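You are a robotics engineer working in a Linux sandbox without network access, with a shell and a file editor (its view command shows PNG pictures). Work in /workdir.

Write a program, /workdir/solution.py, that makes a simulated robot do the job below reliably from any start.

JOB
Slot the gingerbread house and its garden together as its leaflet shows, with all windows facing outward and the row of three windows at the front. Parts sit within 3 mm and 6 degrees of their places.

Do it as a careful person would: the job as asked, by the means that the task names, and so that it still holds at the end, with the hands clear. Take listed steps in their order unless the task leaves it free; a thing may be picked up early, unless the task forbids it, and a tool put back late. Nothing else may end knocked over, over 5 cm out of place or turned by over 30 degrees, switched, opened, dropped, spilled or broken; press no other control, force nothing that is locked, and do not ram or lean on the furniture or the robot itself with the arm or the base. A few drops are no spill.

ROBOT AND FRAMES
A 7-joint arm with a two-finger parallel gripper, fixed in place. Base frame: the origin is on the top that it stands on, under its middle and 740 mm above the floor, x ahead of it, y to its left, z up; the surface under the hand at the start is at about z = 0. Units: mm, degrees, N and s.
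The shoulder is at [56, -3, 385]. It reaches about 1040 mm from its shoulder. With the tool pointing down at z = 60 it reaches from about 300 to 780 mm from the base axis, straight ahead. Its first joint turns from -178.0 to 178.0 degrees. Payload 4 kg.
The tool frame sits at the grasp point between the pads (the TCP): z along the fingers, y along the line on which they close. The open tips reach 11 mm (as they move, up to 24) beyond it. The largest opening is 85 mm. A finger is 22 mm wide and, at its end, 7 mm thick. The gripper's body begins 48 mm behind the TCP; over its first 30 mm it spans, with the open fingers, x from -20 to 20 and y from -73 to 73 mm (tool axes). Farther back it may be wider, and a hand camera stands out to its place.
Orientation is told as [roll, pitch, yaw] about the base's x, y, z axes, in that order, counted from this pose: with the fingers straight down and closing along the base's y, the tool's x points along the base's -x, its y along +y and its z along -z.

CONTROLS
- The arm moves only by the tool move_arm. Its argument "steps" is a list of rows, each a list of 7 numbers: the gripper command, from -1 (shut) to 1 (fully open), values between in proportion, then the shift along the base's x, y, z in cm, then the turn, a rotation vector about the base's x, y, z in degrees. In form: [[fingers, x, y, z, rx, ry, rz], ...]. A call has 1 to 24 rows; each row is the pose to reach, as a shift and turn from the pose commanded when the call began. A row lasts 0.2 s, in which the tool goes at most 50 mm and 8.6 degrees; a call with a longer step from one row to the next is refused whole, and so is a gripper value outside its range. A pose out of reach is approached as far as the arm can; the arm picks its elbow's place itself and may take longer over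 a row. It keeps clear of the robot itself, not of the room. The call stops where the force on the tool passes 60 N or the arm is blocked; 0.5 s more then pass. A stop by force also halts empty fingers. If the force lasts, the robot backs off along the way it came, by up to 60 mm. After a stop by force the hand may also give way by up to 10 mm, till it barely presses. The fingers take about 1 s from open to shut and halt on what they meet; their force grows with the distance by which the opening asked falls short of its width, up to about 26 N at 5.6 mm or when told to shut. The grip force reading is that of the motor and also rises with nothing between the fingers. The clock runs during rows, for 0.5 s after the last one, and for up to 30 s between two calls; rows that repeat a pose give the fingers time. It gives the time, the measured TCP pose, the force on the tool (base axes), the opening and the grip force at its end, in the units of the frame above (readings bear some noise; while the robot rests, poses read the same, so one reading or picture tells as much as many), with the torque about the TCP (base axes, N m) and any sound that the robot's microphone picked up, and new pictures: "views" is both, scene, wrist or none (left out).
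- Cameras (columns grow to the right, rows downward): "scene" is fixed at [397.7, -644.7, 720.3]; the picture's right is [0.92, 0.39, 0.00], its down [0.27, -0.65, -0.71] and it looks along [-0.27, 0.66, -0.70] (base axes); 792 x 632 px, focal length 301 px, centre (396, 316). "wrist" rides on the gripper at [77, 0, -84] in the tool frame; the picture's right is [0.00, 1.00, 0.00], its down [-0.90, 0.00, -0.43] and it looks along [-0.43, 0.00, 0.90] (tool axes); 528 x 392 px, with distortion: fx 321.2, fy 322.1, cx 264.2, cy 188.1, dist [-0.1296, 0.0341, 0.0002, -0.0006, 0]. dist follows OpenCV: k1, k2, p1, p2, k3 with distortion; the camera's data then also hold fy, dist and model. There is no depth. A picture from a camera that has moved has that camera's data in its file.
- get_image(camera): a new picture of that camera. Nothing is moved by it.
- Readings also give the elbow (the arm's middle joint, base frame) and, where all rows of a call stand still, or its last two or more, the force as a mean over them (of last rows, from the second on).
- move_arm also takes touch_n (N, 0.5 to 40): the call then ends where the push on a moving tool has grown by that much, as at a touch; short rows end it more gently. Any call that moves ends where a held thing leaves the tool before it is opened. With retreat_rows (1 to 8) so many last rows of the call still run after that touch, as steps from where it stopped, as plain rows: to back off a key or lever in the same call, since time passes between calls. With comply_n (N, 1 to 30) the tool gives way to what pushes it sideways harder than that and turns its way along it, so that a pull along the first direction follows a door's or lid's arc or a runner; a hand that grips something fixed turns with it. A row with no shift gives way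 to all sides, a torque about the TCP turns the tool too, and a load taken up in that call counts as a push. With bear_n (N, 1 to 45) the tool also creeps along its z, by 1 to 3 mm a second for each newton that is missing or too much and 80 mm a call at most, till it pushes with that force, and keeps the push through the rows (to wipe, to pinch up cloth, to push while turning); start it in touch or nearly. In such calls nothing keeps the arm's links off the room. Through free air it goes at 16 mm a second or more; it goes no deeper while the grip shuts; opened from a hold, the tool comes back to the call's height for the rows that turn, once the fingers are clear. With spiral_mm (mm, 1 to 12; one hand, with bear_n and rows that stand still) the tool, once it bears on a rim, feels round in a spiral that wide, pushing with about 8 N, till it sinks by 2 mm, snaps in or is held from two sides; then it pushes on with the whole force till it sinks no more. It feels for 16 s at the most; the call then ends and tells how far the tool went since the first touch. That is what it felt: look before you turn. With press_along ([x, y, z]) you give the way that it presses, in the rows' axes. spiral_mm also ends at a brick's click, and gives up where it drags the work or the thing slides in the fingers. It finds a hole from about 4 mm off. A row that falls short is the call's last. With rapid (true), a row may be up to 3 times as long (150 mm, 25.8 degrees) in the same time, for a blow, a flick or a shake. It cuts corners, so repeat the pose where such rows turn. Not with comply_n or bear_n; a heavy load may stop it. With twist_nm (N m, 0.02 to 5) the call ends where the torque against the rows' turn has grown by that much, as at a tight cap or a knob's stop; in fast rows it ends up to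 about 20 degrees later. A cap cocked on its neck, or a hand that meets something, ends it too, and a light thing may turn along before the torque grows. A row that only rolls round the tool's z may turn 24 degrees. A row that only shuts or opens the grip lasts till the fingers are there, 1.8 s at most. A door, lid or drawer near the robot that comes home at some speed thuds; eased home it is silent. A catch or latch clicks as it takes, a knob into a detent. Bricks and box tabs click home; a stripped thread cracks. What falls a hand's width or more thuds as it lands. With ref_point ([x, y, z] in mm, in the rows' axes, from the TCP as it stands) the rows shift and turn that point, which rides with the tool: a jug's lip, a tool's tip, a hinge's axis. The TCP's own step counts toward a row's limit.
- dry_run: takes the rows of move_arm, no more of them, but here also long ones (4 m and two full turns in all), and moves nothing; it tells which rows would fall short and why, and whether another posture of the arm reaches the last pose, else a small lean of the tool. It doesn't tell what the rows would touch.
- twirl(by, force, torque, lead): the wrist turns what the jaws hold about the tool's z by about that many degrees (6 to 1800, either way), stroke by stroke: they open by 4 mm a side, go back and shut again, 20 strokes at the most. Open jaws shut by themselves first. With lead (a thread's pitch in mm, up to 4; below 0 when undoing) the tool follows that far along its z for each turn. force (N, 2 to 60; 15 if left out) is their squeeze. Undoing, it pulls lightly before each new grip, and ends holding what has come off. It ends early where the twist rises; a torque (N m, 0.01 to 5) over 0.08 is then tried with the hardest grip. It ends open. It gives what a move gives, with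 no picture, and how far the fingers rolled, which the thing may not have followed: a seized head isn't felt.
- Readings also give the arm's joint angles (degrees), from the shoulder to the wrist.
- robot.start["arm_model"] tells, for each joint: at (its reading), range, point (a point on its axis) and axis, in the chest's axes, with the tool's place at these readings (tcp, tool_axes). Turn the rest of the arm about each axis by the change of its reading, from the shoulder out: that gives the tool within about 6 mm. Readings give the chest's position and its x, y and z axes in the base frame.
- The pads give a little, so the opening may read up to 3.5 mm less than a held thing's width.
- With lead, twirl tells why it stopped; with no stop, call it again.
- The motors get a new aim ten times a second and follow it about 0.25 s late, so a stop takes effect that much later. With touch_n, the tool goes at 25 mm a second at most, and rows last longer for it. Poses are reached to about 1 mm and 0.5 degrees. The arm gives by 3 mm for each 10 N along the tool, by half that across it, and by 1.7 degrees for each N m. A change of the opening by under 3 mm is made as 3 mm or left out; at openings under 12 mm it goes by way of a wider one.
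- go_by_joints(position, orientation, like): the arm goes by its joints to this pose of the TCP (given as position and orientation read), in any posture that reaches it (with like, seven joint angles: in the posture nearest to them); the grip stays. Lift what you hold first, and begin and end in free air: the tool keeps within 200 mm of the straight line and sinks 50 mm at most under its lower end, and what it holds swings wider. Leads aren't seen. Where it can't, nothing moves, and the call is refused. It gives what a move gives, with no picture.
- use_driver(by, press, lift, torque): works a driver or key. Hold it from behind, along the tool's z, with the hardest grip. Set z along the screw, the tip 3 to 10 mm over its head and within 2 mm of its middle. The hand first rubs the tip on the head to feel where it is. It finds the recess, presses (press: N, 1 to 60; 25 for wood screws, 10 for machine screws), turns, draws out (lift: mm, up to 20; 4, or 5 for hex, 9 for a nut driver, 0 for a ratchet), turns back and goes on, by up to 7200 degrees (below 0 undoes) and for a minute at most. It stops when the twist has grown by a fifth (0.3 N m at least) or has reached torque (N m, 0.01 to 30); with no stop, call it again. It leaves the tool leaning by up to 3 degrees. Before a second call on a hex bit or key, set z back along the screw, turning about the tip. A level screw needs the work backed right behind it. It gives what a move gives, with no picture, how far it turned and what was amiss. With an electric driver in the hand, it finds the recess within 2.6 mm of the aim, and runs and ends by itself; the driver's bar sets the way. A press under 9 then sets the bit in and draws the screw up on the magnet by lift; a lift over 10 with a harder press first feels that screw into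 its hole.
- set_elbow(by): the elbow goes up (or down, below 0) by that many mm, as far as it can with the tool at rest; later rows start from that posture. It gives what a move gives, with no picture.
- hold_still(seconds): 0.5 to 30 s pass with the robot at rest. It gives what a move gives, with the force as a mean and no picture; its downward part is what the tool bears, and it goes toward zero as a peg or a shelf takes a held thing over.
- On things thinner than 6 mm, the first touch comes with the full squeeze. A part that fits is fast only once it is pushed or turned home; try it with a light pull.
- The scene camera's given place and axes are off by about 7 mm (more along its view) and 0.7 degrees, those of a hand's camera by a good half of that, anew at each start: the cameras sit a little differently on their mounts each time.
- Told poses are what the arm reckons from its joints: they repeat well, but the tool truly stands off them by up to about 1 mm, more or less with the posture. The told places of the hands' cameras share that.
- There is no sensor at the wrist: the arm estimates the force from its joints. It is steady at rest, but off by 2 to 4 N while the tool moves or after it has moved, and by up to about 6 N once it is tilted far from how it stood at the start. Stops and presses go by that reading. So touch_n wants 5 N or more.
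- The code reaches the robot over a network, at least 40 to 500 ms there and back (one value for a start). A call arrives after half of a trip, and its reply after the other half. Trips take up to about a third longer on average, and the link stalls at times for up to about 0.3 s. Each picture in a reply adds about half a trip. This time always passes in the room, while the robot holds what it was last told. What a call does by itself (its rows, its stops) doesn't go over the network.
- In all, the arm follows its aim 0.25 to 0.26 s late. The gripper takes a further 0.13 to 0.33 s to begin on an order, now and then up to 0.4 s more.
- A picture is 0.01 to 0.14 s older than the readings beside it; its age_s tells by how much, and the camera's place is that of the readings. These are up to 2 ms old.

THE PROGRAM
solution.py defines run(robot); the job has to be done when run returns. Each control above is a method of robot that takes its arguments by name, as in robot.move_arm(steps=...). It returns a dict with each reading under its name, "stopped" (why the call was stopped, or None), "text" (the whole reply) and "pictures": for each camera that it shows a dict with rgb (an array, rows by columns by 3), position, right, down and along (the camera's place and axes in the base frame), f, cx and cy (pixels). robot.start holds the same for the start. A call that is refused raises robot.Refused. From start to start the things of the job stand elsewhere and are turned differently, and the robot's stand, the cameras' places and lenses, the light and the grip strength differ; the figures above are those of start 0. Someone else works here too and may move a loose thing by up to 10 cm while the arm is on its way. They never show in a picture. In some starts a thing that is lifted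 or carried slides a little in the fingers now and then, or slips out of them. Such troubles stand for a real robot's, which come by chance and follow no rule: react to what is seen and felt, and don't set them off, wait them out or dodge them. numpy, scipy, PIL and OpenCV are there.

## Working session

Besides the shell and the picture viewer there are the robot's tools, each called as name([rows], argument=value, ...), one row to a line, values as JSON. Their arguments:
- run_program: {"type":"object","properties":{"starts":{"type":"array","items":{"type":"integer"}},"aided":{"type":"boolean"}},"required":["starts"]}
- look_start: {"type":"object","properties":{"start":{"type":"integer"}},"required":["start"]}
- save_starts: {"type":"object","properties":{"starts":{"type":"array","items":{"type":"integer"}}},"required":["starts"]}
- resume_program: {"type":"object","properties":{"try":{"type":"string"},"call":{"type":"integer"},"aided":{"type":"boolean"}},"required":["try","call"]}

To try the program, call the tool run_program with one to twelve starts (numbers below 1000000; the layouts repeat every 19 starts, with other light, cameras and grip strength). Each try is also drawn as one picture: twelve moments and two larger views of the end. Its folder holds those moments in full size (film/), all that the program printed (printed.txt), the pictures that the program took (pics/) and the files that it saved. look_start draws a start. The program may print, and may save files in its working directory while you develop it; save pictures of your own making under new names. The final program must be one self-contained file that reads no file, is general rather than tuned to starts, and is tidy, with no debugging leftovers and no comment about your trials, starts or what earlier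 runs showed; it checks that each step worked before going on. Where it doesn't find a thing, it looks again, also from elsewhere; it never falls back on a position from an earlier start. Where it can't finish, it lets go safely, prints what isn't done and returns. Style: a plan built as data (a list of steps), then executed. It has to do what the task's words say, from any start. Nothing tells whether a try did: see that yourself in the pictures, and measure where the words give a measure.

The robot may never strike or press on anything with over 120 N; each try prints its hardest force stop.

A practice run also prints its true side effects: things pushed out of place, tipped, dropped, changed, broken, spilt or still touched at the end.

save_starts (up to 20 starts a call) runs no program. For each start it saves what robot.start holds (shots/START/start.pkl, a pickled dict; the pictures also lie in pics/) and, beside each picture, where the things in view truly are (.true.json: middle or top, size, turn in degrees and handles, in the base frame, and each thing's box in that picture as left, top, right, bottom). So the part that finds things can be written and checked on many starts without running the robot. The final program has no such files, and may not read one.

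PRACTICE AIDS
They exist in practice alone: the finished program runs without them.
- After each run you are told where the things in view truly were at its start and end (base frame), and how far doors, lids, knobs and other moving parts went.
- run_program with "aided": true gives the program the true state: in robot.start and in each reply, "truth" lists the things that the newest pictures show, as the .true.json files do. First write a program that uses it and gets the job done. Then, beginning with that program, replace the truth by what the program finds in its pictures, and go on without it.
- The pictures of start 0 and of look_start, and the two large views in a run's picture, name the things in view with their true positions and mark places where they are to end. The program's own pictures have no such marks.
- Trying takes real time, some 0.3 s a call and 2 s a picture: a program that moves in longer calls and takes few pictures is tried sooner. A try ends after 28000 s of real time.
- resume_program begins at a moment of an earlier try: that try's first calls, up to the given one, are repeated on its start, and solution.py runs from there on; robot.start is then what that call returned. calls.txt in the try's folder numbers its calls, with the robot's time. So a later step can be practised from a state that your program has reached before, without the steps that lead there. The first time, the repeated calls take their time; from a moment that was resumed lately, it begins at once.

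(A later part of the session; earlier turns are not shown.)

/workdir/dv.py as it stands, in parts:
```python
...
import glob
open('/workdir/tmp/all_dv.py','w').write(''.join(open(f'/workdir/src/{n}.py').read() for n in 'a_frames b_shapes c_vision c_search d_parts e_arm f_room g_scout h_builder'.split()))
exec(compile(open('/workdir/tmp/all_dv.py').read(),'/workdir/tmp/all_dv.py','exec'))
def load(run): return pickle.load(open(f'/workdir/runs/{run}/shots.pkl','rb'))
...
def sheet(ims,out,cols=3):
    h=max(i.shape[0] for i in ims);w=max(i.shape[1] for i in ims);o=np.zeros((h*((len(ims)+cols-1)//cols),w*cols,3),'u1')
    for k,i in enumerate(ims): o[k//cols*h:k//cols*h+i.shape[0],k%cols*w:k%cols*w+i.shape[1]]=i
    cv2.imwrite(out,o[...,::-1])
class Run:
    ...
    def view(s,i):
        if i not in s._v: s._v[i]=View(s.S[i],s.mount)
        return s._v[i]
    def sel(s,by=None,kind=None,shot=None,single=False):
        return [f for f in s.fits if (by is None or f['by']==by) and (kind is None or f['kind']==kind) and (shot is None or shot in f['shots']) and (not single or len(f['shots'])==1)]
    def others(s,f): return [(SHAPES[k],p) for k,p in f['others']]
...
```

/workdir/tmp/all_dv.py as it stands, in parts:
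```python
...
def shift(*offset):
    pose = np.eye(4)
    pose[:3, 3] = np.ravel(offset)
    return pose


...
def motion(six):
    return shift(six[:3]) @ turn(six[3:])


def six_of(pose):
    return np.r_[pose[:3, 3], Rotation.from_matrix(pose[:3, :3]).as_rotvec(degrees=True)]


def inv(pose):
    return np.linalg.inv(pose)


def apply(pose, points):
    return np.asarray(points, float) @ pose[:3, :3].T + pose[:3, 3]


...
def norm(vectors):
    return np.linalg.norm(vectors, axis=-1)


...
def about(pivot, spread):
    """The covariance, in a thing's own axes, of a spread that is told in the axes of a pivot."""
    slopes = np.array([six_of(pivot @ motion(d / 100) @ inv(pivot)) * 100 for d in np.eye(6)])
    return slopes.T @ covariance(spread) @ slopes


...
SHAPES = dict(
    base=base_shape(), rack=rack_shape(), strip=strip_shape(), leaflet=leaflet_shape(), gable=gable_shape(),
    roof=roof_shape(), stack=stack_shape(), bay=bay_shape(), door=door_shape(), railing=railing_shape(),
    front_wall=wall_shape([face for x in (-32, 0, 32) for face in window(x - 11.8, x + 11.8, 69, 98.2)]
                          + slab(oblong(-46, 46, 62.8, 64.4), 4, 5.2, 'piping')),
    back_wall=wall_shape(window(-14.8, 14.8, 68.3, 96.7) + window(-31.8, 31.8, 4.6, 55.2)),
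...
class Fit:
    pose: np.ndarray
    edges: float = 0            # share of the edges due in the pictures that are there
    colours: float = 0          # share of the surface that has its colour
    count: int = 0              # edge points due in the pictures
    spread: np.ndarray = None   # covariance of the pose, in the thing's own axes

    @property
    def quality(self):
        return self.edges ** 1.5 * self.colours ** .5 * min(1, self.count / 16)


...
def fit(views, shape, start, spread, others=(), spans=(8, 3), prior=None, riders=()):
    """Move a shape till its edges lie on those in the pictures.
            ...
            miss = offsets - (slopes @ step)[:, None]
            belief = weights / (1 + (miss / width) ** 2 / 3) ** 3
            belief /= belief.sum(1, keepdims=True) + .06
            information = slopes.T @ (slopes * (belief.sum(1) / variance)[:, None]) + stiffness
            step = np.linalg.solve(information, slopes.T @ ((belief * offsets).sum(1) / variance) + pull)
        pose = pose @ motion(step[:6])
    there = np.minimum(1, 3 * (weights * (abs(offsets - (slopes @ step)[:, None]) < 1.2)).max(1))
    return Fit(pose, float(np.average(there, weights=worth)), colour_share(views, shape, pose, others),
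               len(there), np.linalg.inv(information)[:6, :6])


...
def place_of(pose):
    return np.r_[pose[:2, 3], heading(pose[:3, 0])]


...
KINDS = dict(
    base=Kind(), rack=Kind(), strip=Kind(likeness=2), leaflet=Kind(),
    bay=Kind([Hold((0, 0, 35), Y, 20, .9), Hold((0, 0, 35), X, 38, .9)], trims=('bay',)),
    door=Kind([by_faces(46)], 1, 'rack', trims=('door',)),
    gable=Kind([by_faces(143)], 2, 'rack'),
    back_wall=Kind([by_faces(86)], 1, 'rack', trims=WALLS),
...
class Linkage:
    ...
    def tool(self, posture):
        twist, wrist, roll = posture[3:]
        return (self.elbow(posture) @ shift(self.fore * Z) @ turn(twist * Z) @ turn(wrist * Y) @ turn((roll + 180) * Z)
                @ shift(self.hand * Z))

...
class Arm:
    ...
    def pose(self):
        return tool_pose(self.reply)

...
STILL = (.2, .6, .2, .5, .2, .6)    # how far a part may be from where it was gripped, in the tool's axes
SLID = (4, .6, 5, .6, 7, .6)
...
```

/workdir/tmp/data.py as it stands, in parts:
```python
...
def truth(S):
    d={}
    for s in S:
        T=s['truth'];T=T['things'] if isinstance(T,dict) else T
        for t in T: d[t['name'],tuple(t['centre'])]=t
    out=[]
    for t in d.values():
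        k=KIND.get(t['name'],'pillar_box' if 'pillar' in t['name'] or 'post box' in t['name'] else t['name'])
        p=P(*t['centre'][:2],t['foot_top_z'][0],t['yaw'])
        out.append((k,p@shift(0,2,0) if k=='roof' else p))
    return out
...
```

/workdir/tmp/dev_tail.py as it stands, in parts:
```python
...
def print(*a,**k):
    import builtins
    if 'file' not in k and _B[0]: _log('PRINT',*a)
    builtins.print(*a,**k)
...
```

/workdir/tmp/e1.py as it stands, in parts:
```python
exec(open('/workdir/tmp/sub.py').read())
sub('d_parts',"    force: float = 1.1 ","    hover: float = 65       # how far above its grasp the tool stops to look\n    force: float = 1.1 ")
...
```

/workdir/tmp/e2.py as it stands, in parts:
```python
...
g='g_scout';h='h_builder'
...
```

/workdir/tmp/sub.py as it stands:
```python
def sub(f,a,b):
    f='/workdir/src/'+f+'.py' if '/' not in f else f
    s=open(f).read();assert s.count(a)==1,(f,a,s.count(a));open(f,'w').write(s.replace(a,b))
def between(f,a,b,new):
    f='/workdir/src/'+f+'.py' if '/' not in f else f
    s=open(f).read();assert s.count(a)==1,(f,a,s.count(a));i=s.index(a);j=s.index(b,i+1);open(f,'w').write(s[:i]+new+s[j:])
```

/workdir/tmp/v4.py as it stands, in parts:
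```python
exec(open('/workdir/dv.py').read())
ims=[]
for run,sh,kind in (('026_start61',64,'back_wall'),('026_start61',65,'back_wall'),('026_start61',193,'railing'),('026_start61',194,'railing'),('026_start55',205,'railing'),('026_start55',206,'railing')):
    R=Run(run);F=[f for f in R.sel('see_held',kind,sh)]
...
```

View /workdir/tmp/o1.png

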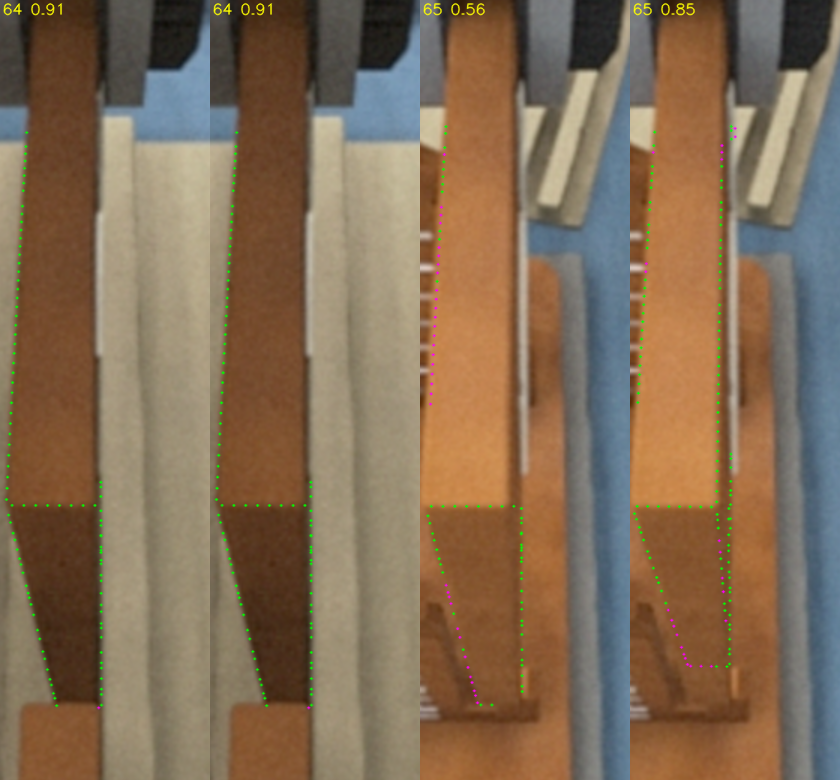

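View /workdir/tmp/o.png

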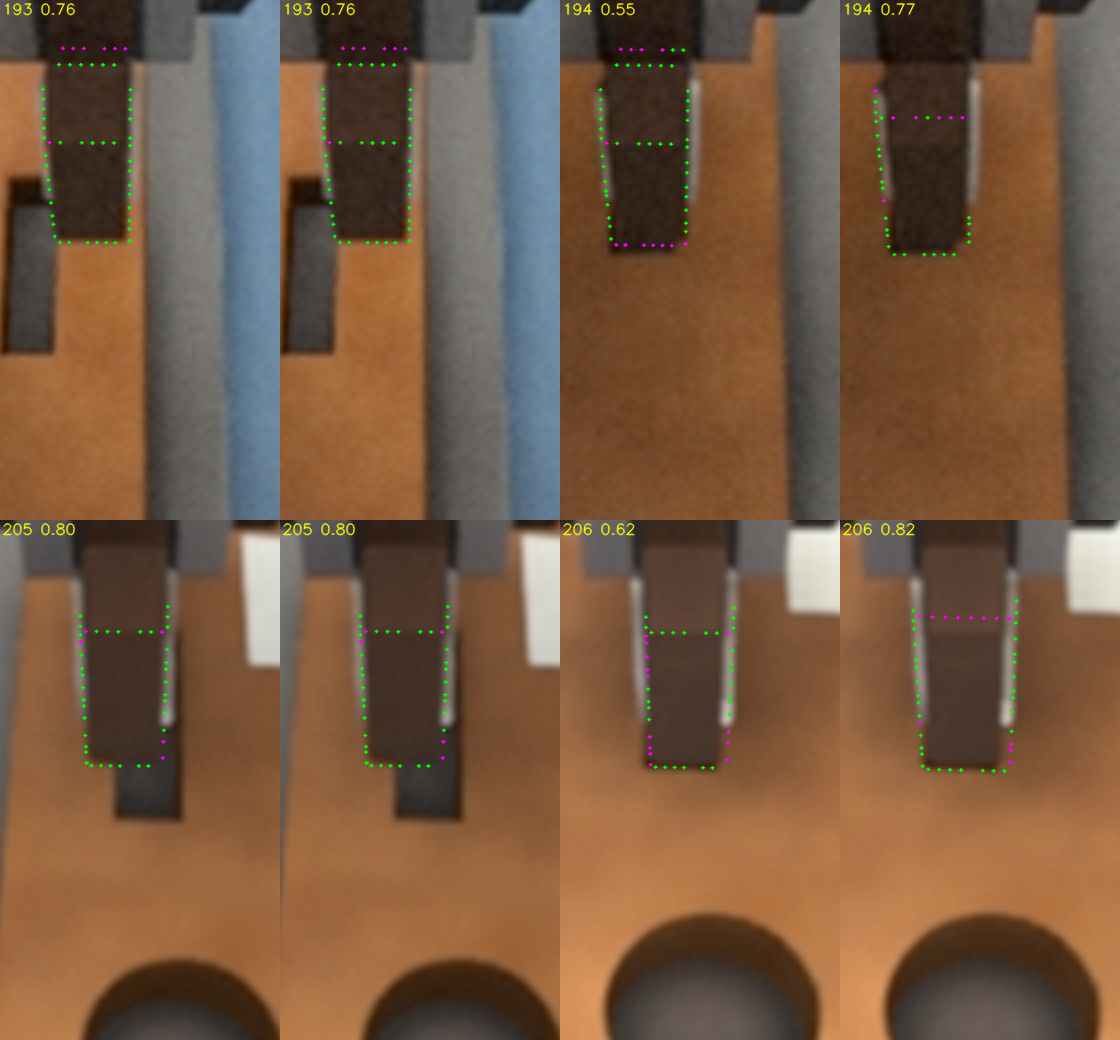

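```bash
cd /workdir; cat > tmp/v5.py <<'E'
exec(open('/workdir/dv.py').read())
R=Run('026_start55')
def im(sh): 
    a=cv2.resize(R.view(sh).rgb,None,fx=1.4,fy=1.4,interpolation=cv2.INTER_CUBIC)[::-1,::-1].copy();cv2.putText(a,str(sh),(2,14),0,.5,(255,255,0),1);return a
for sh in (247,248,251): print([t for t in R.S[sh]['truth'] if 'post box' in t['name']])
R2=Run('023_start21')
a=[cv2.resize(R2.view(s).rgb,None,fx=1.4,fy=1.4,interpolation=cv2.INTER_CUBIC)[::-1,::-1].copy() for s in (260,261)]
sheet([im(247),im(248)]+a,'tmp/o.png',2)
E
python tmp/v5.py; tail -30 runs/026_start55/printed.txt | cut -c1-200; ls runs/026_start55
```

```text
[]
[]
[]
right railing: it has slid in the fingers
pillar box: it has slipped out of the fingers
Not done: pillar box, lamp post (a pillar box is nowhere to be seen)
placed 16 calls 747 pics 292 sim 1455.2 real 1800 cpu 116
calls.txt
dev.txt
film
film.png
fits.pkl
log.pkl
pics
printed.txt
shots.pkl
solution.py
```

View /workdir/tmp/o.png

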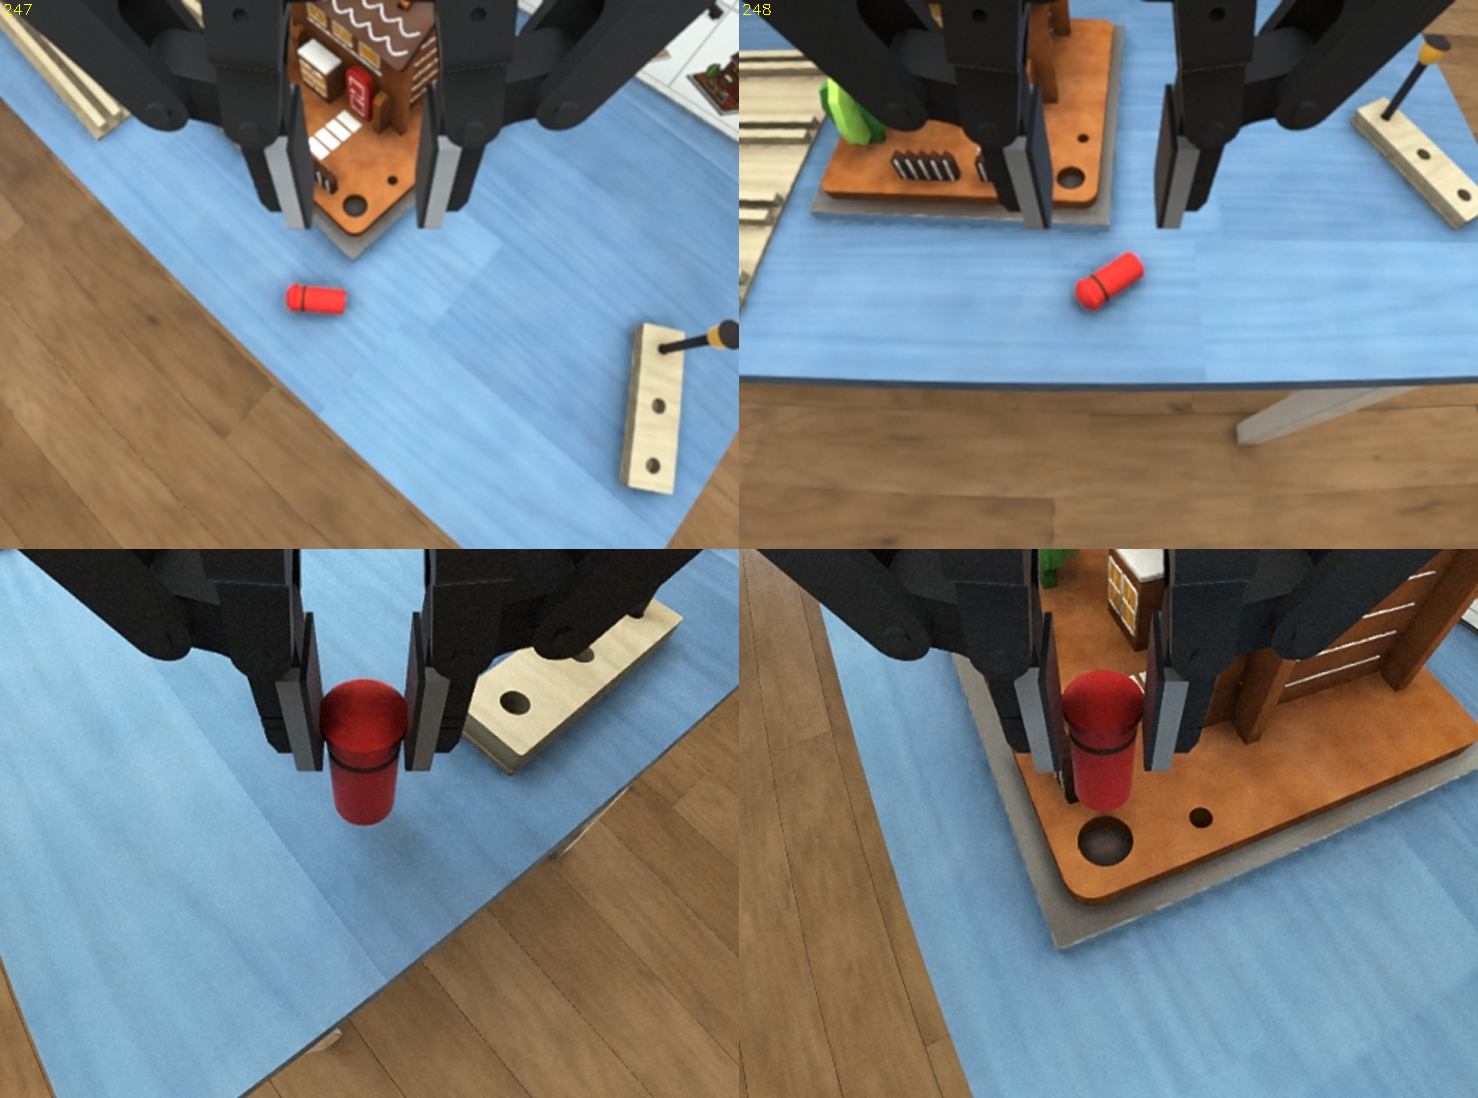

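```bash
cd /workdir
python - <<'E'
exec(open('/workdir/tmp/sub.py').read())
sub('c_vision','''    spread: np.ndarray = None   # covariance of the pose, in the thing's own axes
''','''    spread: np.ndarray = None   # covariance of the pose, in the thing's own axes
    raw: tuple = None
''')
sub('c_vision','len(there), np.linalg.inv(information)[:6, :6])','len(there), np.linalg.inv(information)[:6, :6], (there, worth, slopes[:, :6]))')
E
cat > tmp/slb.py <<'E'
# slide benchmark: collects candidates
exec(open('/workdir/dv.py').read())
out=[];rng=np.random.default_rng(int(sys.argv[1]))
for d in sorted(glob.glob('runs/026_*'))[int(sys.argv[1])::2]:
    R=Run(d[5:]);seen=set()
    for f in R.sel('see_held'):
        sh=f['shots'][0]
        if sh in seen: continue
        seen.add(sh);v=R.view(sh);S=SHAPES[f['kind']];O=R.others(f);due=f['start'];pinch=inv(due)@v.tool@shift(14*Z)
        def trial(due,full):
            pinch=inv(due)@v.tool@shift(14*Z);C=about(pinch,SLID)
            still=fit([v],S,due,about(pinch,STILL),O,(4,2))
            def pack(g):
                if g.raw is None: return None
                t,w,s=g.raw
                return dict(pose=g.pose,q=g.quality,c=g.colours,n=g.count,t=t.astype('f4'),w=w.astype('f4'),s=np.sqrt(np.einsum('ni,ij,nj->n',s,C,s)).astype('f4'),six=six_of(inv(pinch)@inv(due)@g.pose@pinch))
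            c=[]
            if full or still.quality<.75:
                steps=np.random.default_rng(0).normal(size=(16,6))*np.linspace(0,1.2,16)[:,None]
                c=[pack(fit([v],S,due@motion(np.linalg.cholesky(C)@s),C,O,(10,4,2),due)) for s in steps]
            return dict(still=pack(still),cands=[x for x in c if x])
        e=dict(run=d[-2:],shot=sh,kind=f['kind'],ref=f['pose'],q=f['q'],A=trial(due,False))
        if f['q']>.65 and rng.random()<.3:
            a=rng.uniform(0,2*np.pi);r=rng.uniform(2.5,9)
            m=np.array([r*np.cos(a),0,r*np.sin(a),0,rng.normal()*3,0]);e['m']=m
            e['B']=trial(due@pinch@motion(m)@inv(pinch),True)
        out.append(e);R._v.clear()
pickle.dump(out,open(f'tmp/slb{sys.argv[1]}.pkl','wb'))
E
export OMP_NUM_THREADS=1; time (python tmp/slb.py 0 & sleep 3; python tmp/slb.py 1; wait)
```

```text
real	5m46.345s
user	11m9.702s
sys	0m2.303s
```

```bash
cd /workdir; cat > tmp/sle.py <<'E'
exec(open('/workdir/dv.py').read())
import collections
D=sum([pickle.load(open(f'tmp/slb{i}.pkl','rb')) for i in (0,1)],[])
bad=lambda e:(e['run']=='61' and (66<=e['shot']<=79 or 195<=e['shot']<=222)) or (e['run']=='55' and 207<=e['shot']<=222) or e['kind']=='lamp'
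D=[e for e in D if not bad(e) and e['A']['still']]
def Q(g,p): 
    if g is None: return 0
    return np.average(g['t'],weights=g['w']*(g['s']+1e-3)**p)**1.5*g['c']**.5*min(1,g['n']/16)
def d2(g): return ((g['six']/SLID)**2).sum()
def err(pose,e):
    S=SHAPES[e['kind']];pts=np.array([[S.low[0]*.7,0,0],[S.high[0]*.7,0,0]]) if not S.round else np.zeros((1,3))
    return norm(apply(pose,pts)-apply(e['ref'],pts)).max()
def decide(T,p,trig,margin,least,pen):
    s=T['still'];q=Q(s,p)
    if q>=trig or not T['cands']: return s,q
    b=max(T['cands'],key=lambda g:Q(g,p)-pen*d2(g))
    return (b,Q(b,p)) if Q(b,p)-pen*d2(b)>q+margin and Q(b,p)>least else (s,q)
def ev(*a,v=False):
    fa=[];lost=0;B=collections.Counter();K=collections.defaultdict(list)
    for e in D:
        g,q=decide(e['A'],*a)
        if err(g['pose'],e)>2: fa.append((e['run'],e['shot'],e['kind'][:5],round(err(g['pose'],e),1),round(Q(e['A']['still'],a[0]),2),round(q,2)))
        lost+=q<.3
        if 'B' in e and e['B']['still']:
            g,q=decide(e['B'],*a);r='lost' if q<.3 else 'ok' if err(g['pose'],e)<1.2 else 'near' if err(g['pose'],e)<2.5 else 'WRONG';B[r]+=1;K[e['kind']].append(r)
    print(a,'false',len(fa),'lost',lost,dict(sorted(B.items())))
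    if v:
        print(fa)
        for k,x in K.items(): print('  ',k,dict(sorted(collections.Counter(x).items())))
if __name__=='__main__':
    print(len(D));ev(0,.7,.2,.5,0,v=True)
    for p in (0,.5,1,1.5):
        for margin,pen in ((.2,0),(.2,.02),(.15,.04),(.3,.02)): ev(p,.7,margin,.5,pen)
E
python tmp/sle.py
```

```text
1569
(0, 0.7, 0.2, 0.5, 0) false 5 lost 0 {'WRONG': 165, 'lost': 14, 'near': 62, 'ok': 188}
[('58', 108, 'front', np.float64(2.8), np.float32(0.54), np.float32(0.87)), ('62', 180, 'crown', np.float64(2.1), np.float32(0.67), np.float32(0.91)), ('55', 206, 'raili', np.float64(18.4), np.float32(0.62), np.float32(0.82)), ('61', 65, 'back_', np.float64(11.3), np.float32(0.56), np.float32(0.85)), ('61', 194, 'raili', np.float64(9.9), np.float32(0.55), np.float32(0.77))]
   door {'WRONG': 21, 'near': 10, 'ok': 2}
   gable {'WRONG': 27, 'near': 3, 'ok': 18}
   back_wall {'WRONG': 23, 'near': 7, 'ok': 14}
   front_wall {'WRONG': 26, 'near': 4, 'ok': 10}
   stack {'lost': 10, 'near': 4, 'ok': 33}
   pot {'WRONG': 11, 'lost': 2, 'near': 6, 'ok': 24}
   trunk {'WRONG': 17, 'near': 4, 'ok': 12}
   crown {'WRONG': 5, 'near': 6, 'ok': 13}
   railing {'WRONG': 25, 'near': 4, 'ok': 20}
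   pillar_box {'WRONG': 4, 'lost': 1, 'near': 8, 'ok': 9}
   bay {'WRONG': 6, 'near': 6, 'ok': 9}
   roof {'lost': 1, 'ok': 24}
(0, 0.7, 0.2, 0.5, 0) false 5 lost 0 {'WRONG': 165, 'lost': 14, 'near': 62, 'ok': 188}
(0, 0.7, 0.2, 0.5, 0.02) false 3 lost 0 {'WRONG': 184, 'lost': 15, 'near': 52, 'ok': 178}
(0, 0.7, 0.15, 0.5, 0.04) false 3 lost 0 {'WRONG': 188, 'lost': 15, 'near': 51, 'ok': 175}
(0, 0.7, 0.3, 0.5, 0.02) false 1 lost 0 {'WRONG': 226, 'lost': 15, 'near': 40, 'ok': 148}
(0.5, 0.7, 0.2, 0.5, 0) false 8 lost 0 {'WRONG': 136, 'lost': 16, 'near': 67, 'ok': 210}
(0.5, 0.7, 0.2, 0.5, 0.02) false 5 lost 0 {'WRONG': 142, 'lost': 20, 'near': 64, 'ok': 203}
(0.5, 0.7, 0.15, 0.5, 0.04) false 8 lost 0 {'WRONG': 141, 'lost': 22, 'near': 62, 'ok': 204}
(0.5, 0.7, 0.3, 0.5, 0.02) false 0 lost 0 {'WRONG': 173, 'lost': 24, 'near': 55, 'ok': 177}
(1, 0.7, 0.2, 0.5, 0) false 15 lost 0 {'WRONG': 126, 'lost': 22, 'near': 64, 'ok': 217}
(1, 0.7, 0.2, 0.5, 0.02) false 8 lost 0 {'WRONG': 126, 'lost': 27, 'near': 64, 'ok': 212}
(1, 0.7, 0.15, 0.5, 0.04) false 10 lost 0 {'WRONG': 120, 'lost': 30, 'near': 66, 'ok': 213}
(1, 0.7, 0.3, 0.5, 0.02) false 0 lost 0 {'WRONG': 141, 'lost': 33, 'near': 59, 'ok': 196}
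(1.5, 0.7, 0.2, 0.5, 0) false 15 lost 1 {'WRONG': 125, 'lost': 30, 'near': 61, 'ok': 213}
(1.5, 0.7, 0.2, 0.5, 0.02) false 11 lost 1 {'WRONG': 117, 'lost': 36, 'near': 61, 'ok': 215}
(1.5, 0.7, 0.15, 0.5, 0.04) false 12 lost 1 {'WRONG': 113, 'lost': 38, 'near': 64, 'ok': 214}
(1.5, 0.7, 0.3, 0.5, 0.02) false 2 lost 1 {'WRONG': 122, 'lost': 47, 'near': 61, 'ok': 199}
```

```bash
cd /workdir; grep -E '^\[[0-9]+\|(2[4-7]|22[3-6])\|' runs/026_start58/dev.txt | cut -c1-170; grep -E '^\[[0-9]+\|(14[6-9]|150)\|' runs/023_start29/dev.txt | cut -c1-170; python tmp/mv.py $(ls runs | grep -E '^02[36]_') 2>&1 | grep -E 'SLIDE|==' | tr '\n' ' ' | sed 's/== /\n/g' | grep SLIDE | cut -c1-420; grep -E '^\[[0-9]+\|(23[3-7])\|' runs/026_start52/dev.txt | cut -c1-170
```

```text
[79|24|198]   track bay0.89/166 [-0.06 -0.05 -0.05 -0.11 -0.03 -0.26]
[80|24|200]   squeeze 0.9 2.7 19.8 tilt 0 20
[81|25|202]   held bay0.97/101 [ 0.05  0.38 -0.24  0.26 -0.09 -0.03] F 1.7 h 12.9 Wz -0.7
[85|26|214]   held bay0.97/100 [ 0.02  0.65 -0.27  0.43 -0.07  0.25] F 2.6 h 44.2 Wz 1.5
[85|26|214]   seat base0.87/417 off [-0.91 -0.15 43.29  0.38 -0.02  0.45]
[86|27|216]   held bay0.92/101 [-0.05  0.3  -0.25  0.04 -0.06 -0.14] F 2.1 h 14.6 Wz 1.1
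[86|27|216]   seat base0.98/379 off [-0.04  0.12 14.68  0.04 -0.05 -0.44]
[528|223|1174]   track raili0.65/147 [-0.39  0.01  0.6   1.75 -0.04 -0.05]
[534|223|1185]   squeeze 0.8 4.8 8.0 tilt 2 8
[535|224|1187]   held raili0.86/77 [-0.04 -0.29  0.02 -0.53  0.02 -0.21] F 5.2 h 16.2 Wz 0.6
[539|225|1199]   held raili0.81/77 [-0.06 -0.33  0.1  -0.32  0.18 -0.14] F 5.6 h 60.1 Wz -0.8
[539|225|1199]   seat base0.89/320 off [ -0.11 -12.46  59.88  -0.42   0.44  -0.08]
[540|226|1201]   held raili0.78/74 [ 0.01 -0.23  0.11 -0.19  0.14 -0.2 ] F 6.0 h 25.6 Wz -0.4
[540|226|1201]   seat base0.92/413 off [-0.13 -2.37 25.12  0.34 -0.09 -0.17]
[351|146|864]   track stack0.95/163 [-0.37 -1.14  0.28  0.05  0.14  0.19]
[352|147|866]   track stack0.97/199 [ 0.12 -0.08  0.66  0.    0.11  0.14]
[353|147|869]   squeeze 0.9 2.0 30.7 tilt 30 31
[354|148|871]   held stack0.96/156 [ 0.14 -0.23 -0.19 -0.12 -0.21  0.07] F 3.1 h -152.5 Wz -0.1
[358|149|886]   held stack0.10/155 [-0.09 -0.22  0.1  -0.48  0.07 -0.06] F 1.8 h 42.0 Wz 0.3 SLID 0.93 [-0.03 -0.32 -2.36 -0.39 -0.86  0.22]
[358|149|886]   seat base0.79/216 gable0.72/150 off [ 0.88 -0.3  42.45 -0.45 -0.6   0.01] hosts [-0.13  0.18  1.07  0.  ]
[359|150|888]   held stack0.88/145 [ 0.1  -0.15  0.   -0.11 -0.13 -0.04] F 1.7 h 16.7 Wz -0.1
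[359|150|888]   seat base0.84/222 gable0.64/165 off [-0.22  0.66 16.17 -0.08 -0.04  0.24] hosts [0.02 0.01 0.28 0.  ]
023_start19 115 gingerbread roof SLIDE [-2.04  0.23  0.18] z 161.0 tilt 38 52 F 2.4 
023_start32 27 gingerbread bay window SLIDE [ 2.35 -0.42 -1.13] z 85.0 tilt 0 0 F 1.6 77 gingerbread back wall SLIDE [ 1.79 -0.39 -0.63] z 217.0 tilt 0 0 F 2.4 111 gingerbread roof SLIDE [-1.53 -1.46  1.11] z 194.0 tilt 0 38 F 1.7 132 chimney stack SLIDE [-1.94  0.15 -0.22] z 236.0 tilt 0 1 F 1.3 143 chimney stack SLIDE [-2.07 -0.17 -0.25] z 237.0 tilt 0 0 F 1.1 199 biscuit railing SLIDE [ 1.91  0.55 -0.35] z 91.0 ti
026_start53 26 gingerbread bay window SLIDE [0.87 1.77 0.91] z 84.0 tilt 0 1 F 2.2 208 biscuit railing SLIDE [1.87 0.48 0.39] z 90.0 tilt 1 2 F 3.6 
026_start58 26 gingerbread bay window SLIDE [ 1.16 -2.06 -0.68] z 84.0 tilt 0 0 F 2.6 225 biscuit railing SLIDE [-2.72  0.01  0.33] z 90.0 tilt 1 2 F 5.6 
026_start61 72 gingerbread back wall SLIDE [ -2.42   0.73 -12.69] z 106.0 tilt 0 0 F 2.8 203 biscuit railing SLIDE [ 0.09 -0.58 -2.49] z 40.0 tilt 8 12 F 3.2 204 biscuit railing SLIDE [ 1.07  0.82 -6.52] z 38.0 tilt 12 18 F 2.9 
[578|233|1307]   held lamp0.83/100 [ 0.08 -0.53 -0.11 -0.18 -0.    0.01] F 4.1 h 17.7 Wz 0.3
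[582|234|1321]   held lamp0.85/98 [-4.36 -1.03  0.72 -0.98  2.25 -0.17] F 4.0 h 45.3 Wz 0.9
[582|234|1321]   seat base0.91/378 off [-4.29 -1.1  45.04 -0.6   2.04 -0.11]
[583|235|1323]   held lamp0.02/100 [-1.75 -1.51  0.25 -1.25  1.19 -0.18] F 3.7 h 16.7 Wz 1.0 SLID 0.87 [-6.38 -3.07  2.66 -2.69  3.01 -0.01]
[583|235|1323]   seat base0.87/424 off [-2.46 -3.1  16.45 -2.05  0.95 -0.01]
[584|236|1326]   held lamp0.84/101 [-0.19 -0.03  0.01 -0.04  0.15 -0.12] F 4.1 h 14.0 Wz 0.4
[584|236|1326]   seat base0.87/415 off [ 0.26 -0.24 13.95  0.07  0.04  0.03]
[585|237|1328]   held lamp0.81/97 [-0.42  0.31  0.06  0.19  0.3  -0.28] F 4.2 h 8.3 Wz 1.9
```

```bash
cd /workdir; cat > tmp/sle2.py <<'E'
__name__='x';exec(open('/workdir/tmp/sle.py').read())
def ev2(p,trig,margin,least,pen,v=False):
    a=(p,trig,margin,least,pen);fa=0;small=0;B=collections.Counter();K=collections.defaultdict(collections.Counter)
    for e in D:
        g,q=decide(e['A'],*a);far=lambda g:norm(g['six'][:3])>3 or norm(g['six'][3:])>7
        fa+=far(g) or q<.3;small+=(not far(g)) and err(g['pose'],e)>1.5
        if 'B' in e and e['B']['still']:
            g,q=decide(e['B'],*a);r='regrip' if q<.3 or far(g) else 'ok' if err(g['pose'],e)<1.5 else 'MISS';B[r]+=1;K[e['kind']][r]+=1
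    print(a,'false',fa,'small',small,dict(sorted(B.items())))
    if v:
        for k,x in K.items(): print('  ',k,dict(sorted(x.items())))
for p in (1,1.5,2):
    for margin,pen in ((.25,.02),(.3,.02),(.3,0),(.25,.04),(.35,0)): ev2(p,.7,margin,.5,pen)
ev2(1,.7,.3,.5,.02,True)
for k in KINDS:
    a=[Q(e['A']['still'],1) for e in D if e['kind']==k];b=[Q(e['B']['still'],1) for e in D if e['kind']==k and 'B' in e]
    if a: print(k,'A',np.percentile(a,[0,2,10,50]),'B',np.percentile(b,[25,50,75,90]))
E
python tmp/sle2.py; grep -c 'ENTER False' runs/026_*/dev.txt | tr '\n' ' '; grep -B3 'ENTER False' runs/026_*/dev.txt | grep -E 'held' | awk '{print $1,$3}' | sed -E 's/runs.026_//;s/.dev.txt-/ /' | awk 'NR%2==0' | tr '\n' ';'
```

```text
(1, 0.7, 0.25, 0.5, 0.02) false 3 small 2 {'MISS': 96, 'ok': 19, 'regrip': 314}
(1, 0.7, 0.3, 0.5, 0.02) false 0 small 0 {'MISS': 108, 'ok': 18, 'regrip': 303}
(1, 0.7, 0.3, 0.5, 0) false 4 small 0 {'MISS': 94, 'ok': 17, 'regrip': 318}
(1, 0.7, 0.25, 0.5, 0.04) false 1 small 0 {'MISS': 118, 'ok': 19, 'regrip': 292}
(1, 0.7, 0.35, 0.5, 0) false 0 small 0 {'MISS': 102, 'ok': 17, 'regrip': 310}
(1.5, 0.7, 0.25, 0.5, 0.02) false 4 small 3 {'MISS': 81, 'ok': 18, 'regrip': 330}
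(1.5, 0.7, 0.3, 0.5, 0.02) false 2 small 1 {'MISS': 89, 'ok': 18, 'regrip': 322}
(1.5, 0.7, 0.3, 0.5, 0) false 6 small 1 {'MISS': 83, 'ok': 17, 'regrip': 329}
(1.5, 0.7, 0.25, 0.5, 0.04) false 4 small 1 {'MISS': 92, 'ok': 19, 'regrip': 318}
(1.5, 0.7, 0.35, 0.5, 0) false 3 small 0 {'MISS': 86, 'ok': 17, 'regrip': 326}
(2, 0.7, 0.25, 0.5, 0.02) false 5 small 3 {'MISS': 77, 'ok': 18, 'regrip': 334}
(2, 0.7, 0.3, 0.5, 0.02) false 3 small 1 {'MISS': 84, 'ok': 18, 'regrip': 327}
(2, 0.7, 0.3, 0.5, 0) false 6 small 1 {'MISS': 77, 'ok': 16, 'regrip': 336}
(2, 0.7, 0.25, 0.5, 0.04) false 4 small 2 {'MISS': 86, 'ok': 19, 'regrip': 324}
(2, 0.7, 0.35, 0.5, 0) false 3 small 0 {'MISS': 83, 'ok': 17, 'regrip': 329}
(1, 0.7, 0.3, 0.5, 0.02) false 0 small 0 {'MISS': 108, 'ok': 18, 'regrip': 303}
   door {'MISS': 10, 'regrip': 23}
   gable {'MISS': 15, 'ok': 2, 'regrip': 31}
   back_wall {'MISS': 14, 'ok': 2, 'regrip': 28}
   front_wall {'MISS': 16, 'ok': 3, 'regrip': 21}
   stack {'MISS': 7, 'ok': 2, 'regrip': 38}
   pot {'MISS': 11, 'ok': 2, 'regrip': 30}
   trunk {'MISS': 10, 'ok': 1, 'regrip': 22}
   crown {'MISS': 3, 'regrip': 21}
   railing {'MISS': 8, 'ok': 1, 'regrip': 40}
   pillar_box {'MISS': 6, 'regrip': 16}
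   bay {'MISS': 8, 'regrip': 13}
   roof {'ok': 5, 'regrip': 20}
bay A [0.46 0.48 0.79 0.95] B [0.17 0.25 0.55 0.75]
door A [0.59 0.72 0.82 0.92] B [0.16 0.42 0.53 0.88]
gable A [0.52 0.55 0.64 0.76] B [0.21 0.29 0.35 0.41]
back_wall A [0.68 0.77 0.83 0.93] B [0.18 0.27 0.52 0.67]
front_wall A [0.47 0.48 0.75 0.91] B [0.27 0.37 0.58 0.87]
roof A [0.45 0.5  0.56 0.63] B [0.09 0.15 0.27 0.47]
stack A [0.87 0.89 0.93 0.97] B [0.05 0.11 0.34 0.67]
pot A [0.5  0.63 0.7  0.83] B [0.12 0.17 0.38 0.86]
trunk A [0.66 0.71 0.75 0.83] B [0.22 0.39 0.5  0.79]
crown A [0.47 0.55 0.63 0.82] B [0.08 0.12 0.29 0.39]
railing A [0.31 0.41 0.49 0.72] B [0.13 0.23 0.4  0.48]
pillar_box A [0.69 0.71 0.74 0.88] B [0.11 0.28 0.47 0.63]
runs/026_start52/dev.txt:1 runs/026_start53/dev.txt:0 runs/026_start54/dev.txt:0 runs/026_start55/dev.txt:8 runs/026_start56/dev.txt:0 runs/026_start57/dev.txt:0 runs/026_start58/dev.txt:0 runs/026_start59/dev.txt:0 runs/026_start60/dev.txt:0 runs/026_start61/dev.txt:4 runs/026_start62/dev.txt:0 runs/026_start64/dev.txt:0 start52 [531|211|1188] raili0.88/49;start55 [517|209|1017] raili0.42/58;start55 [519|211|1024] raili0.43/57;start55 [521|213|1028] raili0.43/56;start55 [523|215|1032] raili0.34/56;start55 [525|217|1036] raili0.34/41;start55 [527|219|1040] raili0.73/32;start55 [529|221|1043] raili0.83/31;start55 [531|223|1046] raili0.71/31;start61 [194|72|418] back_0.60/214;start61 [497|204|1031] raili0.28/29;start61 [507|214|1055] raili0.40/34;start61 [514|218|1070] raili0.54/35;
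```

```bash
cd /workdir; cat tmp/why.py; python tmp/why.py 026_start64 'back roof' | cut -c1-200 | head -50; grep -A12 'choose back roof' runs/026_start64/dev.txt | cut -c1-150 | head -24; grep -B3 -A3 SHUNT runs/026_*/dev.txt | cut -c1-150 | head -30
```

```text
exec(open('/workdir/tmp/data.py').read())
class Fake:
    def __init__(s,st): s.start=st
def room_of(name):
    p=f'/workdir/tmp/room_{name}.pkl'
    st=pickle.load(open(f"shots/{int(name.split('start')[1])%19}/start.pkl",'rb'));b=Builder(Fake(st));b.room.floor=0
    if not os.path.exists(p):
        r=Run(name);n=[f for f in r.fits if f['by']=='calibrate'];V=[r.view(i) for i in sorted({f['shots'][0] for f in n})]
        b.base=Thing('base',r.things[0][1]);b.room.things.append(b.base)
        for kind in ['leaflet']*2+sorted(['rack','strip']+[s.kind for s in PLAN],key=lambda kind: -SHAPES[kind].radius - 1000 * (kind in SLOTS)):
            f=b.search(kind,V)[0]
            if f.quality>.3: b.room.things.append(Thing(kind,f.pose,b.holder_of(kind)))
        pickle.dump([(t.kind,t.pose) for t in b.room.things],open(p,'wb'))
    b.room.things=[]
    for k,pose in pickle.load(open(p,'rb')): b.room.things.append(Thing(k,pose,b.holder_of(k)))
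    b.base=b.room.things[0];return b
def why(b,step):
  for part in [p for p in b.room.all(step.kind) if p not in b.placed.values()]:
    kind=KINDS[part.kind];seat=b.entry(step);print(step.name,'from',place_of(part.pose),'to',place_of(seat))
    turns=[turn(yaw*Z) for yaw in np.arange(kind.likeness)*360/kind.likeness];heights=list(step.way)+[(0,0,step.marks[0]),(0,0,0)]
    for hold,side,tilt in product(kind.holds,(1,-1),range(-40,51,10)):
        if tilt not in hold.tilts: continue
        g=hold.grasp(side,tilt);o=hold.opening;out=[]
        for tools in ([shift(h*Z)@part.pose@g for h in(HOVER,30,0)],[seat@shift(h)@g for h in heights]):
            r=Route(b.room,part,g,o,tools);gp=b.room.gaps(tools+[shift(h*Z)@tools[0] for h in(30,60,100,150)],o,12,part)
            out.append(f"{b.room.linkage.posture(tools[-1]).round().astype(int)} s{r.strain:.1f} gap{gp.min():.1f}@{gp.argmin()}")
        print(side,tilt,' | '.join(out))
if __name__=='__main__':
  for name,sn in zip(sys.argv[1::2],sys.argv[2::2]):
    b=room_of(name)
    for step in PLAN:
        if step.name==sn: why(b,step);break
        p=b.choose(step);p.pose=b.seat(step);p.holder=b.base;b.placed[step.name]=p
back roof from [-131.69  492.76  135.62] to [ 76.27 326.27 -42.5 ]
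[259|97|520] choose back roof [-131.68  492.76  135.62] 0.1s
[262|98|525]   track roof0.83/329 [-0.42  0.35  0.05 -0.31 -0.06 -0.07]
[262|98|525]   track roof0.88/326 [-0.6   0.3  -0.2  -0.64 -0.06  0.  ]
[262|98|525]   track stack0.95/89 stack0.44/88 [-0.1   0.42 -0.08  0.19 -0.03  0.41]
[262|98|525]   track pot0.90/28 [ 0.23  0.2  -0.08  0.02 -0.1  -0.27]
[265|99|529]   track roof0.89/630 [-0.26 -0.12  0.55 -0.15 -0.07  0.04]
[266|100|531]   track roof0.85/632 [ 0.24  0.02  1.    0.04 -0.09  0.02]
[279|100|547]   squeeze 1.0 1.4 31.6 tilt 20 32
[280|101|548]   held roof0.85/633 [-0.44  1.12 -1.09  0.45 -0.21 -0.09] F 1.0 h -88.8 Wz -1.2
[284|103|553]   held roof0.85/633 [-0.43  1.14 -1.12  0.43 -0.2  -0.09] F 1.7 h -97.6 Wz 2.1
[285|104|554]   held roof0.80/633 [-0.44  1.08 -1.04  0.44 -0.19 -0.08] F 1.3 h -102.8 Wz 2.0
[286|105|555]   held roof0.84/633 [-0.43  1.12 -1.07  0.42 -0.19 -0.12] F 1.9 h -108.5 Wz 3.1
[286|105|555]   ENTER True
--
[291|106|563] choose back roof [-131.68  491.61  135.65] 0.1s
[294|107|566]   track roof0.85/329 [-0.07  0.07 -0.04 -0.31 -0.05 -0.05]
[294|107|566]   track roof0.85/327 [-0.04  0.04 -0.02 -0.18 -0.13  0.02]
[294|107|566]   track stack0.99/89 stack0.48/88 [-0.06 -0.   -0.04  0.19 -0.11  0.22]
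[294|107|566]   track pot0.93/28 [-0.02  0.02 -0.06 -0.12 -0.11  1.36]
[297|108|571]   track roof0.90/632 [-0.22 -0.29  0.74 -0.13 -0.04 -0.08]
[298|109|573]   track roof0.88/633 [-0.09  0.21  0.65 -0.01 -0.04  0.02]
[306|109|582]   squeeze 0.9 2.5 31.6 tilt 20 32
[307|110|584]   held roof0.78/633 [-0.53  0.81 -1.81  0.36  0.14 -0.1 ] F 1.9 h -89.1 Wz -1.7
[311|112|589]   held roof0.78/633 [-0.52  0.82 -1.84  0.35  0.16 -0.08] F 1.4 h -98.6 Wz 0.4
runs/026_start60/dev.txt-[278|110|570]   held roof0.69/543 [ 0.36 -1.   -1.43 -0.76 -0.05 -0.05] F 2.3 h -72.8 Wz -1.4 best 0.69 [ 0.36 -1.06 -1.52 -0
runs/026_start60/dev.txt-[278|110|570]   ENTER True
runs/026_start60/dev.txt-[280|110|574]   PUT BACK
runs/026_start60/dev.txt:[280|110|574]   SHUNTED [-88.72 453.71 -46.84] 2.7861411820000015
runs/026_start60/dev.txt-[281|110|576]   refused go_by_joints it found no way there; nothing moved
runs/026_start60/dev.txt-[283|111|580]   track roof0.83/283 [ 0.08 -0.26  0.04 -0.33 -0.13  0.02]
runs/026_start60/dev.txt-[283|111|580]   track stack0.84/73 stack0.47/74 [ 0.13  0.24 -0.03  1.19 -0.04 -0.11]
--
runs/026_start62/dev.txt-[256|99|534]   held roof0.84/638 [-0.13  0.56 -1.12  0.37 -0.26 -0.18] F 2.0 h -151.0 Wz 1.8
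runs/026_start62/dev.txt-[256|99|534]   ENTER True
runs/026_start62/dev.txt-[258|99|538]   PUT BACK
runs/026_start62/dev.txt:[258|99|538]   SHUNTED [-52.47 567.87 -45.19] 0.9334488780000001
runs/026_start62/dev.txt-[261|100|546]   track roof0.84/279 [ 0.21  0.15  0.86 -0.76 -0.21 -0.22]
runs/026_start62/dev.txt-[261|100|546]   track roof0.80/341 [ 1.04  0.09  0.96 -0.21  0.05  0.07]
runs/026_start62/dev.txt-[261|100|546]   track pilla0.88/50 [ 1.34 -0.25 -0.05 -0.21 -0.3  -5.24]
--
runs/026_start64/dev.txt-[286|105|555]   held roof0.84/633 [-0.43  1.12 -1.07  0.42 -0.19 -0.12] F 1.9 h -108.5 Wz 3.1
runs/026_start64/dev.txt-[286|105|555]   ENTER True
runs/026_start64/dev.txt-[288|105|559]   PUT BACK
runs/026_start64/dev.txt:[288|105|559]   SHUNTED [-131.63  492.21  135.55] 0.9244585579999978
runs/026_start64/dev.txt-[291|106|563]   track roof0.84/330 [-0.39  0.47  0.05 -0.33 -0.02  0.09]
runs/026_start64/dev.txt-[291|106|563]   track roof0.86/328 [ 0.27  0.11 -0.01 -0.36 -0.17  0.11]
runs/026_start64/dev.txt-[291|106|563]   track stack0.99/89 stack0.46/88 [ 0.32  0.51 -0.04  0.2  -0.13  0.24]
--
runs/026_start64/dev.txt-[313|114|591]   held roof0.80/631 [-0.52  0.86 -1.77  0.39  0.12 -0.07] F 1.6 h -108.5 Wz 1.0
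runs/026_start64/dev.txt-[313|114|591]   ENTER True
runs/026_start64/dev.txt-[315|114|595]   PUT BACK
runs/026_start64/dev.txt:[315|114|595]   SHUNTED [-131.67  491.51  135.6 ] 0.9152577529999988
runs/026_start64/dev.txt-[318|115|599]   track roof0.81/333 [-0.06 -0.89  0.02 -0.61 -0.09  0.08]
runs/026_start64/dev.txt-[318|115|599]   track roof0.86/328 [ 0.2  -0.67 -0.09 -0.74 -0.12 -0.09]Traceback (most recent call last):
  File "/workdir/tmp/why.py", line 32, in <module>
    if step.name==sn: why(b,step);break
                      ~~~^^^^^^^^
  File "/workdir/tmp/why.py", line 24, in why
    for tools in ([shift(h*Z)@part.pose@g for h in(HOVER,30,0)],[seat@shift(h)@g for h in heights]):
                                                   ^^^^^
NameError: name 'HOVER' is not defined
```

```bash
cd /workdir; sed -i 's/in(HOVER,30,0)/in(hold.hover,30,0)/' tmp/why.py; python tmp/why.py 026_start64 'back roof' | cut -c1-200 | head -50; python - <<'E'
exec(open('/workdir/dv.py').read())
R=Run('026_start64')
for k,p,h in R.snap['back roof']['things']: print(k,place_of(p).round(),end='; ')
E
```

```text
back roof from [-131.69  492.76  135.62] to [ 76.27 326.27 -42.5 ]
1 -40 [  94   77   54   29   79 -145] s0.7 gap11.0@1 | [ 161   75  140  -78   67 -145] sinf gap12.0@0
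1 -30 [  97   70   65   25   66 -143] s0.8 gap11.1@1 | [ 156   66  145  -86   62 -146] sinf gap12.0@0
1 -20 [ 101   65   75   20   54 -138] s1.1 gap11.2@1 | [ 149   56  150  -95   56 -150] sinf gap12.0@0
1 -10 [ 106   61   82   12   42 -129] s1.7 gap11.2@1 | [ 139   45  151 -102   49 -159] sinf gap12.0@0
1 0 [ 111   58   89   -1   33 -114] s2.7 gap11.0@1 | [ 128   34  150 -105   39 -173] sinf gap12.0@0
1 10 [117  57  93 -22  28 -89] s4.2 gap11.0@1 | [116  25 147 -97  26 163] sinf gap12.0@0
1 20 [123  58  96 -45  29 -62] sinf gap11.0@1 | [104  21 141 -63  17 118] sinf gap12.0@0
1 30 [129  60  98 -62  35 -41] sinf gap10.9@1 | [ 95  21 134 -17  20  63] sinf gap12.0@0
1 40 [135  64  97 -70  44 -28] sinf gap10.8@1 | [ 87  24 127   3  31  38] sinf gap12.0@0
1 50 [140  70  94 -73  54 -20] sinf gap0.0@12 | [ 82  28 119  10  43  26] sinf gap12.0@0
-1 -40 [135  64  97 -70  44 152] sinf gap10.8@0 | [  87   24  127    3   31 -142] sinf gap12.0@0
-1 -30 [129  60  98 -62  35 139] sinf gap10.9@0 | [  95   21  134  -17   20 -117] sinf gap12.0@0
-1 -20 [123  58  96 -45  29 118] sinf gap11.0@0 | [104  21 141 -63  17 -62] sinf gap12.0@0
-1 -10 [117  57  93 -22  28  91] s4.2 gap11.0@0 | [116  25 147 -97  26 -17] sinf gap12.0@0
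-1 0 [111  58  89  -1  33  66] s2.4 gap11.0@0 | [ 128   34  150 -105   39    7] sinf gap12.0@0
-1 10 [106  61  82  12  42  51] s1.3 gap11.2@0 | [ 139   45  151 -102   49   21] sinf gap12.0@0
-1 20 [101  65  75  20  54  42] s0.6 gap11.2@0 | [149  56 150 -95  56  30] sinf gap12.0@0
-1 30 [97 70 65 25 66 37] s0.3 gap11.1@0 | [156  66 145 -86  62  34] sinf gap12.0@0
-1 40 [94 77 54 29 79 35] s0.2 gap11.0@0 | [161  75 140 -78  67  35] sinf gap12.0@0
-1 50 [91 86 39 33 94 36] s0.2 gap0.0@11 | [162  84 133 -71  74  35] sinf gap12.0@0
back roof from [-53.31 569.31 134.92] to [ 76.27 326.27 -42.5 ]
1 -40 [  87   93   13   26  104 -139] sinf gap10.9@1 | [ 161   75  140  -78   67 -145] sinf gap12.0@0
1 -30 [  90   80   40   20   83 -142] s0.7 gap11.0@1 | [ 156   66  145  -86   62 -146] sinf gap12.0@0
1 -20 [  93   72   55   16   67 -140] s0.7 gap11.1@1 | [ 149   56  150  -95   56 -150] sinf gap12.0@0
1 -10 [  97   66   67    9   53 -134] s0.8 gap11.1@1 | [ 139   45  151 -102   49 -159] sinf gap12.0@0
1 0 [ 101   62   76   -1   41 -123] s1.0 gap10.9@1 | [ 128   34  150 -105   39 -173] sinf gap12.0@0
1 10 [ 106   60   84  -18   32 -104] s1.6 gap10.9@1 | [116  25 147 -97  26 163] sinf gap12.0@0
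1 20 [111  60  89 -42  29 -77] s2.6 gap10.8@1 | [104  21 141 -63  17 118] sinf gap12.0@0
1 30 [117  62  92 -64  33 -50] s3.9 gap10.8@1 | [ 95  21 134 -17  20  63] sinf gap12.0@0
1 40 [122  65  94 -78  41 -33] sinf gap10.7@1 | [ 87  24 127   3  31  38] sinf gap12.0@0
1 50 [127  70  93 -84  50 -22] sinf gap0.0@11 | [ 82  28 119  10  43  26] sinf gap12.0@0
-1 -40 [122  65  94 -78  41 147] sinf gap10.7@0 | [  87   24  127    3   31 -142] sinf gap12.0@0
-1 -30 [117  62  92 -64  33 130] s4.3 gap10.8@0 | [  95   21  134  -17   20 -117] sinf gap12.0@0
-1 -20 [111  60  89 -42  29 103] s2.7 gap10.8@0 | [104  21 141 -63  17 -62] sinf gap12.0@0
-1 -10 [106  60  84 -18  32  76] s1.5 gap10.9@0 | [116  25 147 -97  26 -17] sinf gap12.0@0
-1 0 [101  62  76  -1  41  57] s0.7 gap10.9@0 | [ 128   34  150 -105   39    7] sinf gap12.0@0
-1 10 [97 66 67  9 53 46] s0.3 gap11.1@0 | [ 139   45  151 -102   49   21] sinf gap12.0@0
-1 20 [93 72 55 16 67 40] s0.2 gap11.1@0 | [149  56 150 -95  56  30] sinf gap12.0@0
-1 30 [90 80 40 20 83 38] s0.2 gap1.1@11 | [156  66 145 -86  62  34] sinf gap12.0@0
-1 40 [ 87  93  13  26 104  41] sinf gap0.0@11 | [161  75 140 -78  67  35] sinf gap12.0@0
-1 50 [ 85 101   0  33 116  45] sinf gap0.0@11 | [162  84 133 -71  74  35] sinf gap12.0@0
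base [123. 377. 137.]; leaflet [ 474. -261.  136.]; leaflet [-243.  267.   98.]; rack [373. 191. 135.]; strip [-269.  609. -129.]; gable [  56.  385. -133.]; gable [ 137.  312. -132.]; front_wall [129. 383. 138.]; back_wall [ 63. 314. -43.]; roof [-132.  493.  136.]; roof [-53. 569. 135.]; lamp [-300.  570. -127.]; trunk [451. 189. -46.]; crown [374. 269. 135.]; door [117. 410. 139.]; bay [156. 382. 137.]; railing [465. 281. -46.]; railing [537. 211. 135.]; pillar_box [  70.  656. -140.]; stack [-148.  704.  121.]; stack [325. 421. 116.]; pot [ -9. 666.  83.]; pot [-220.  582. -129.]; 
```

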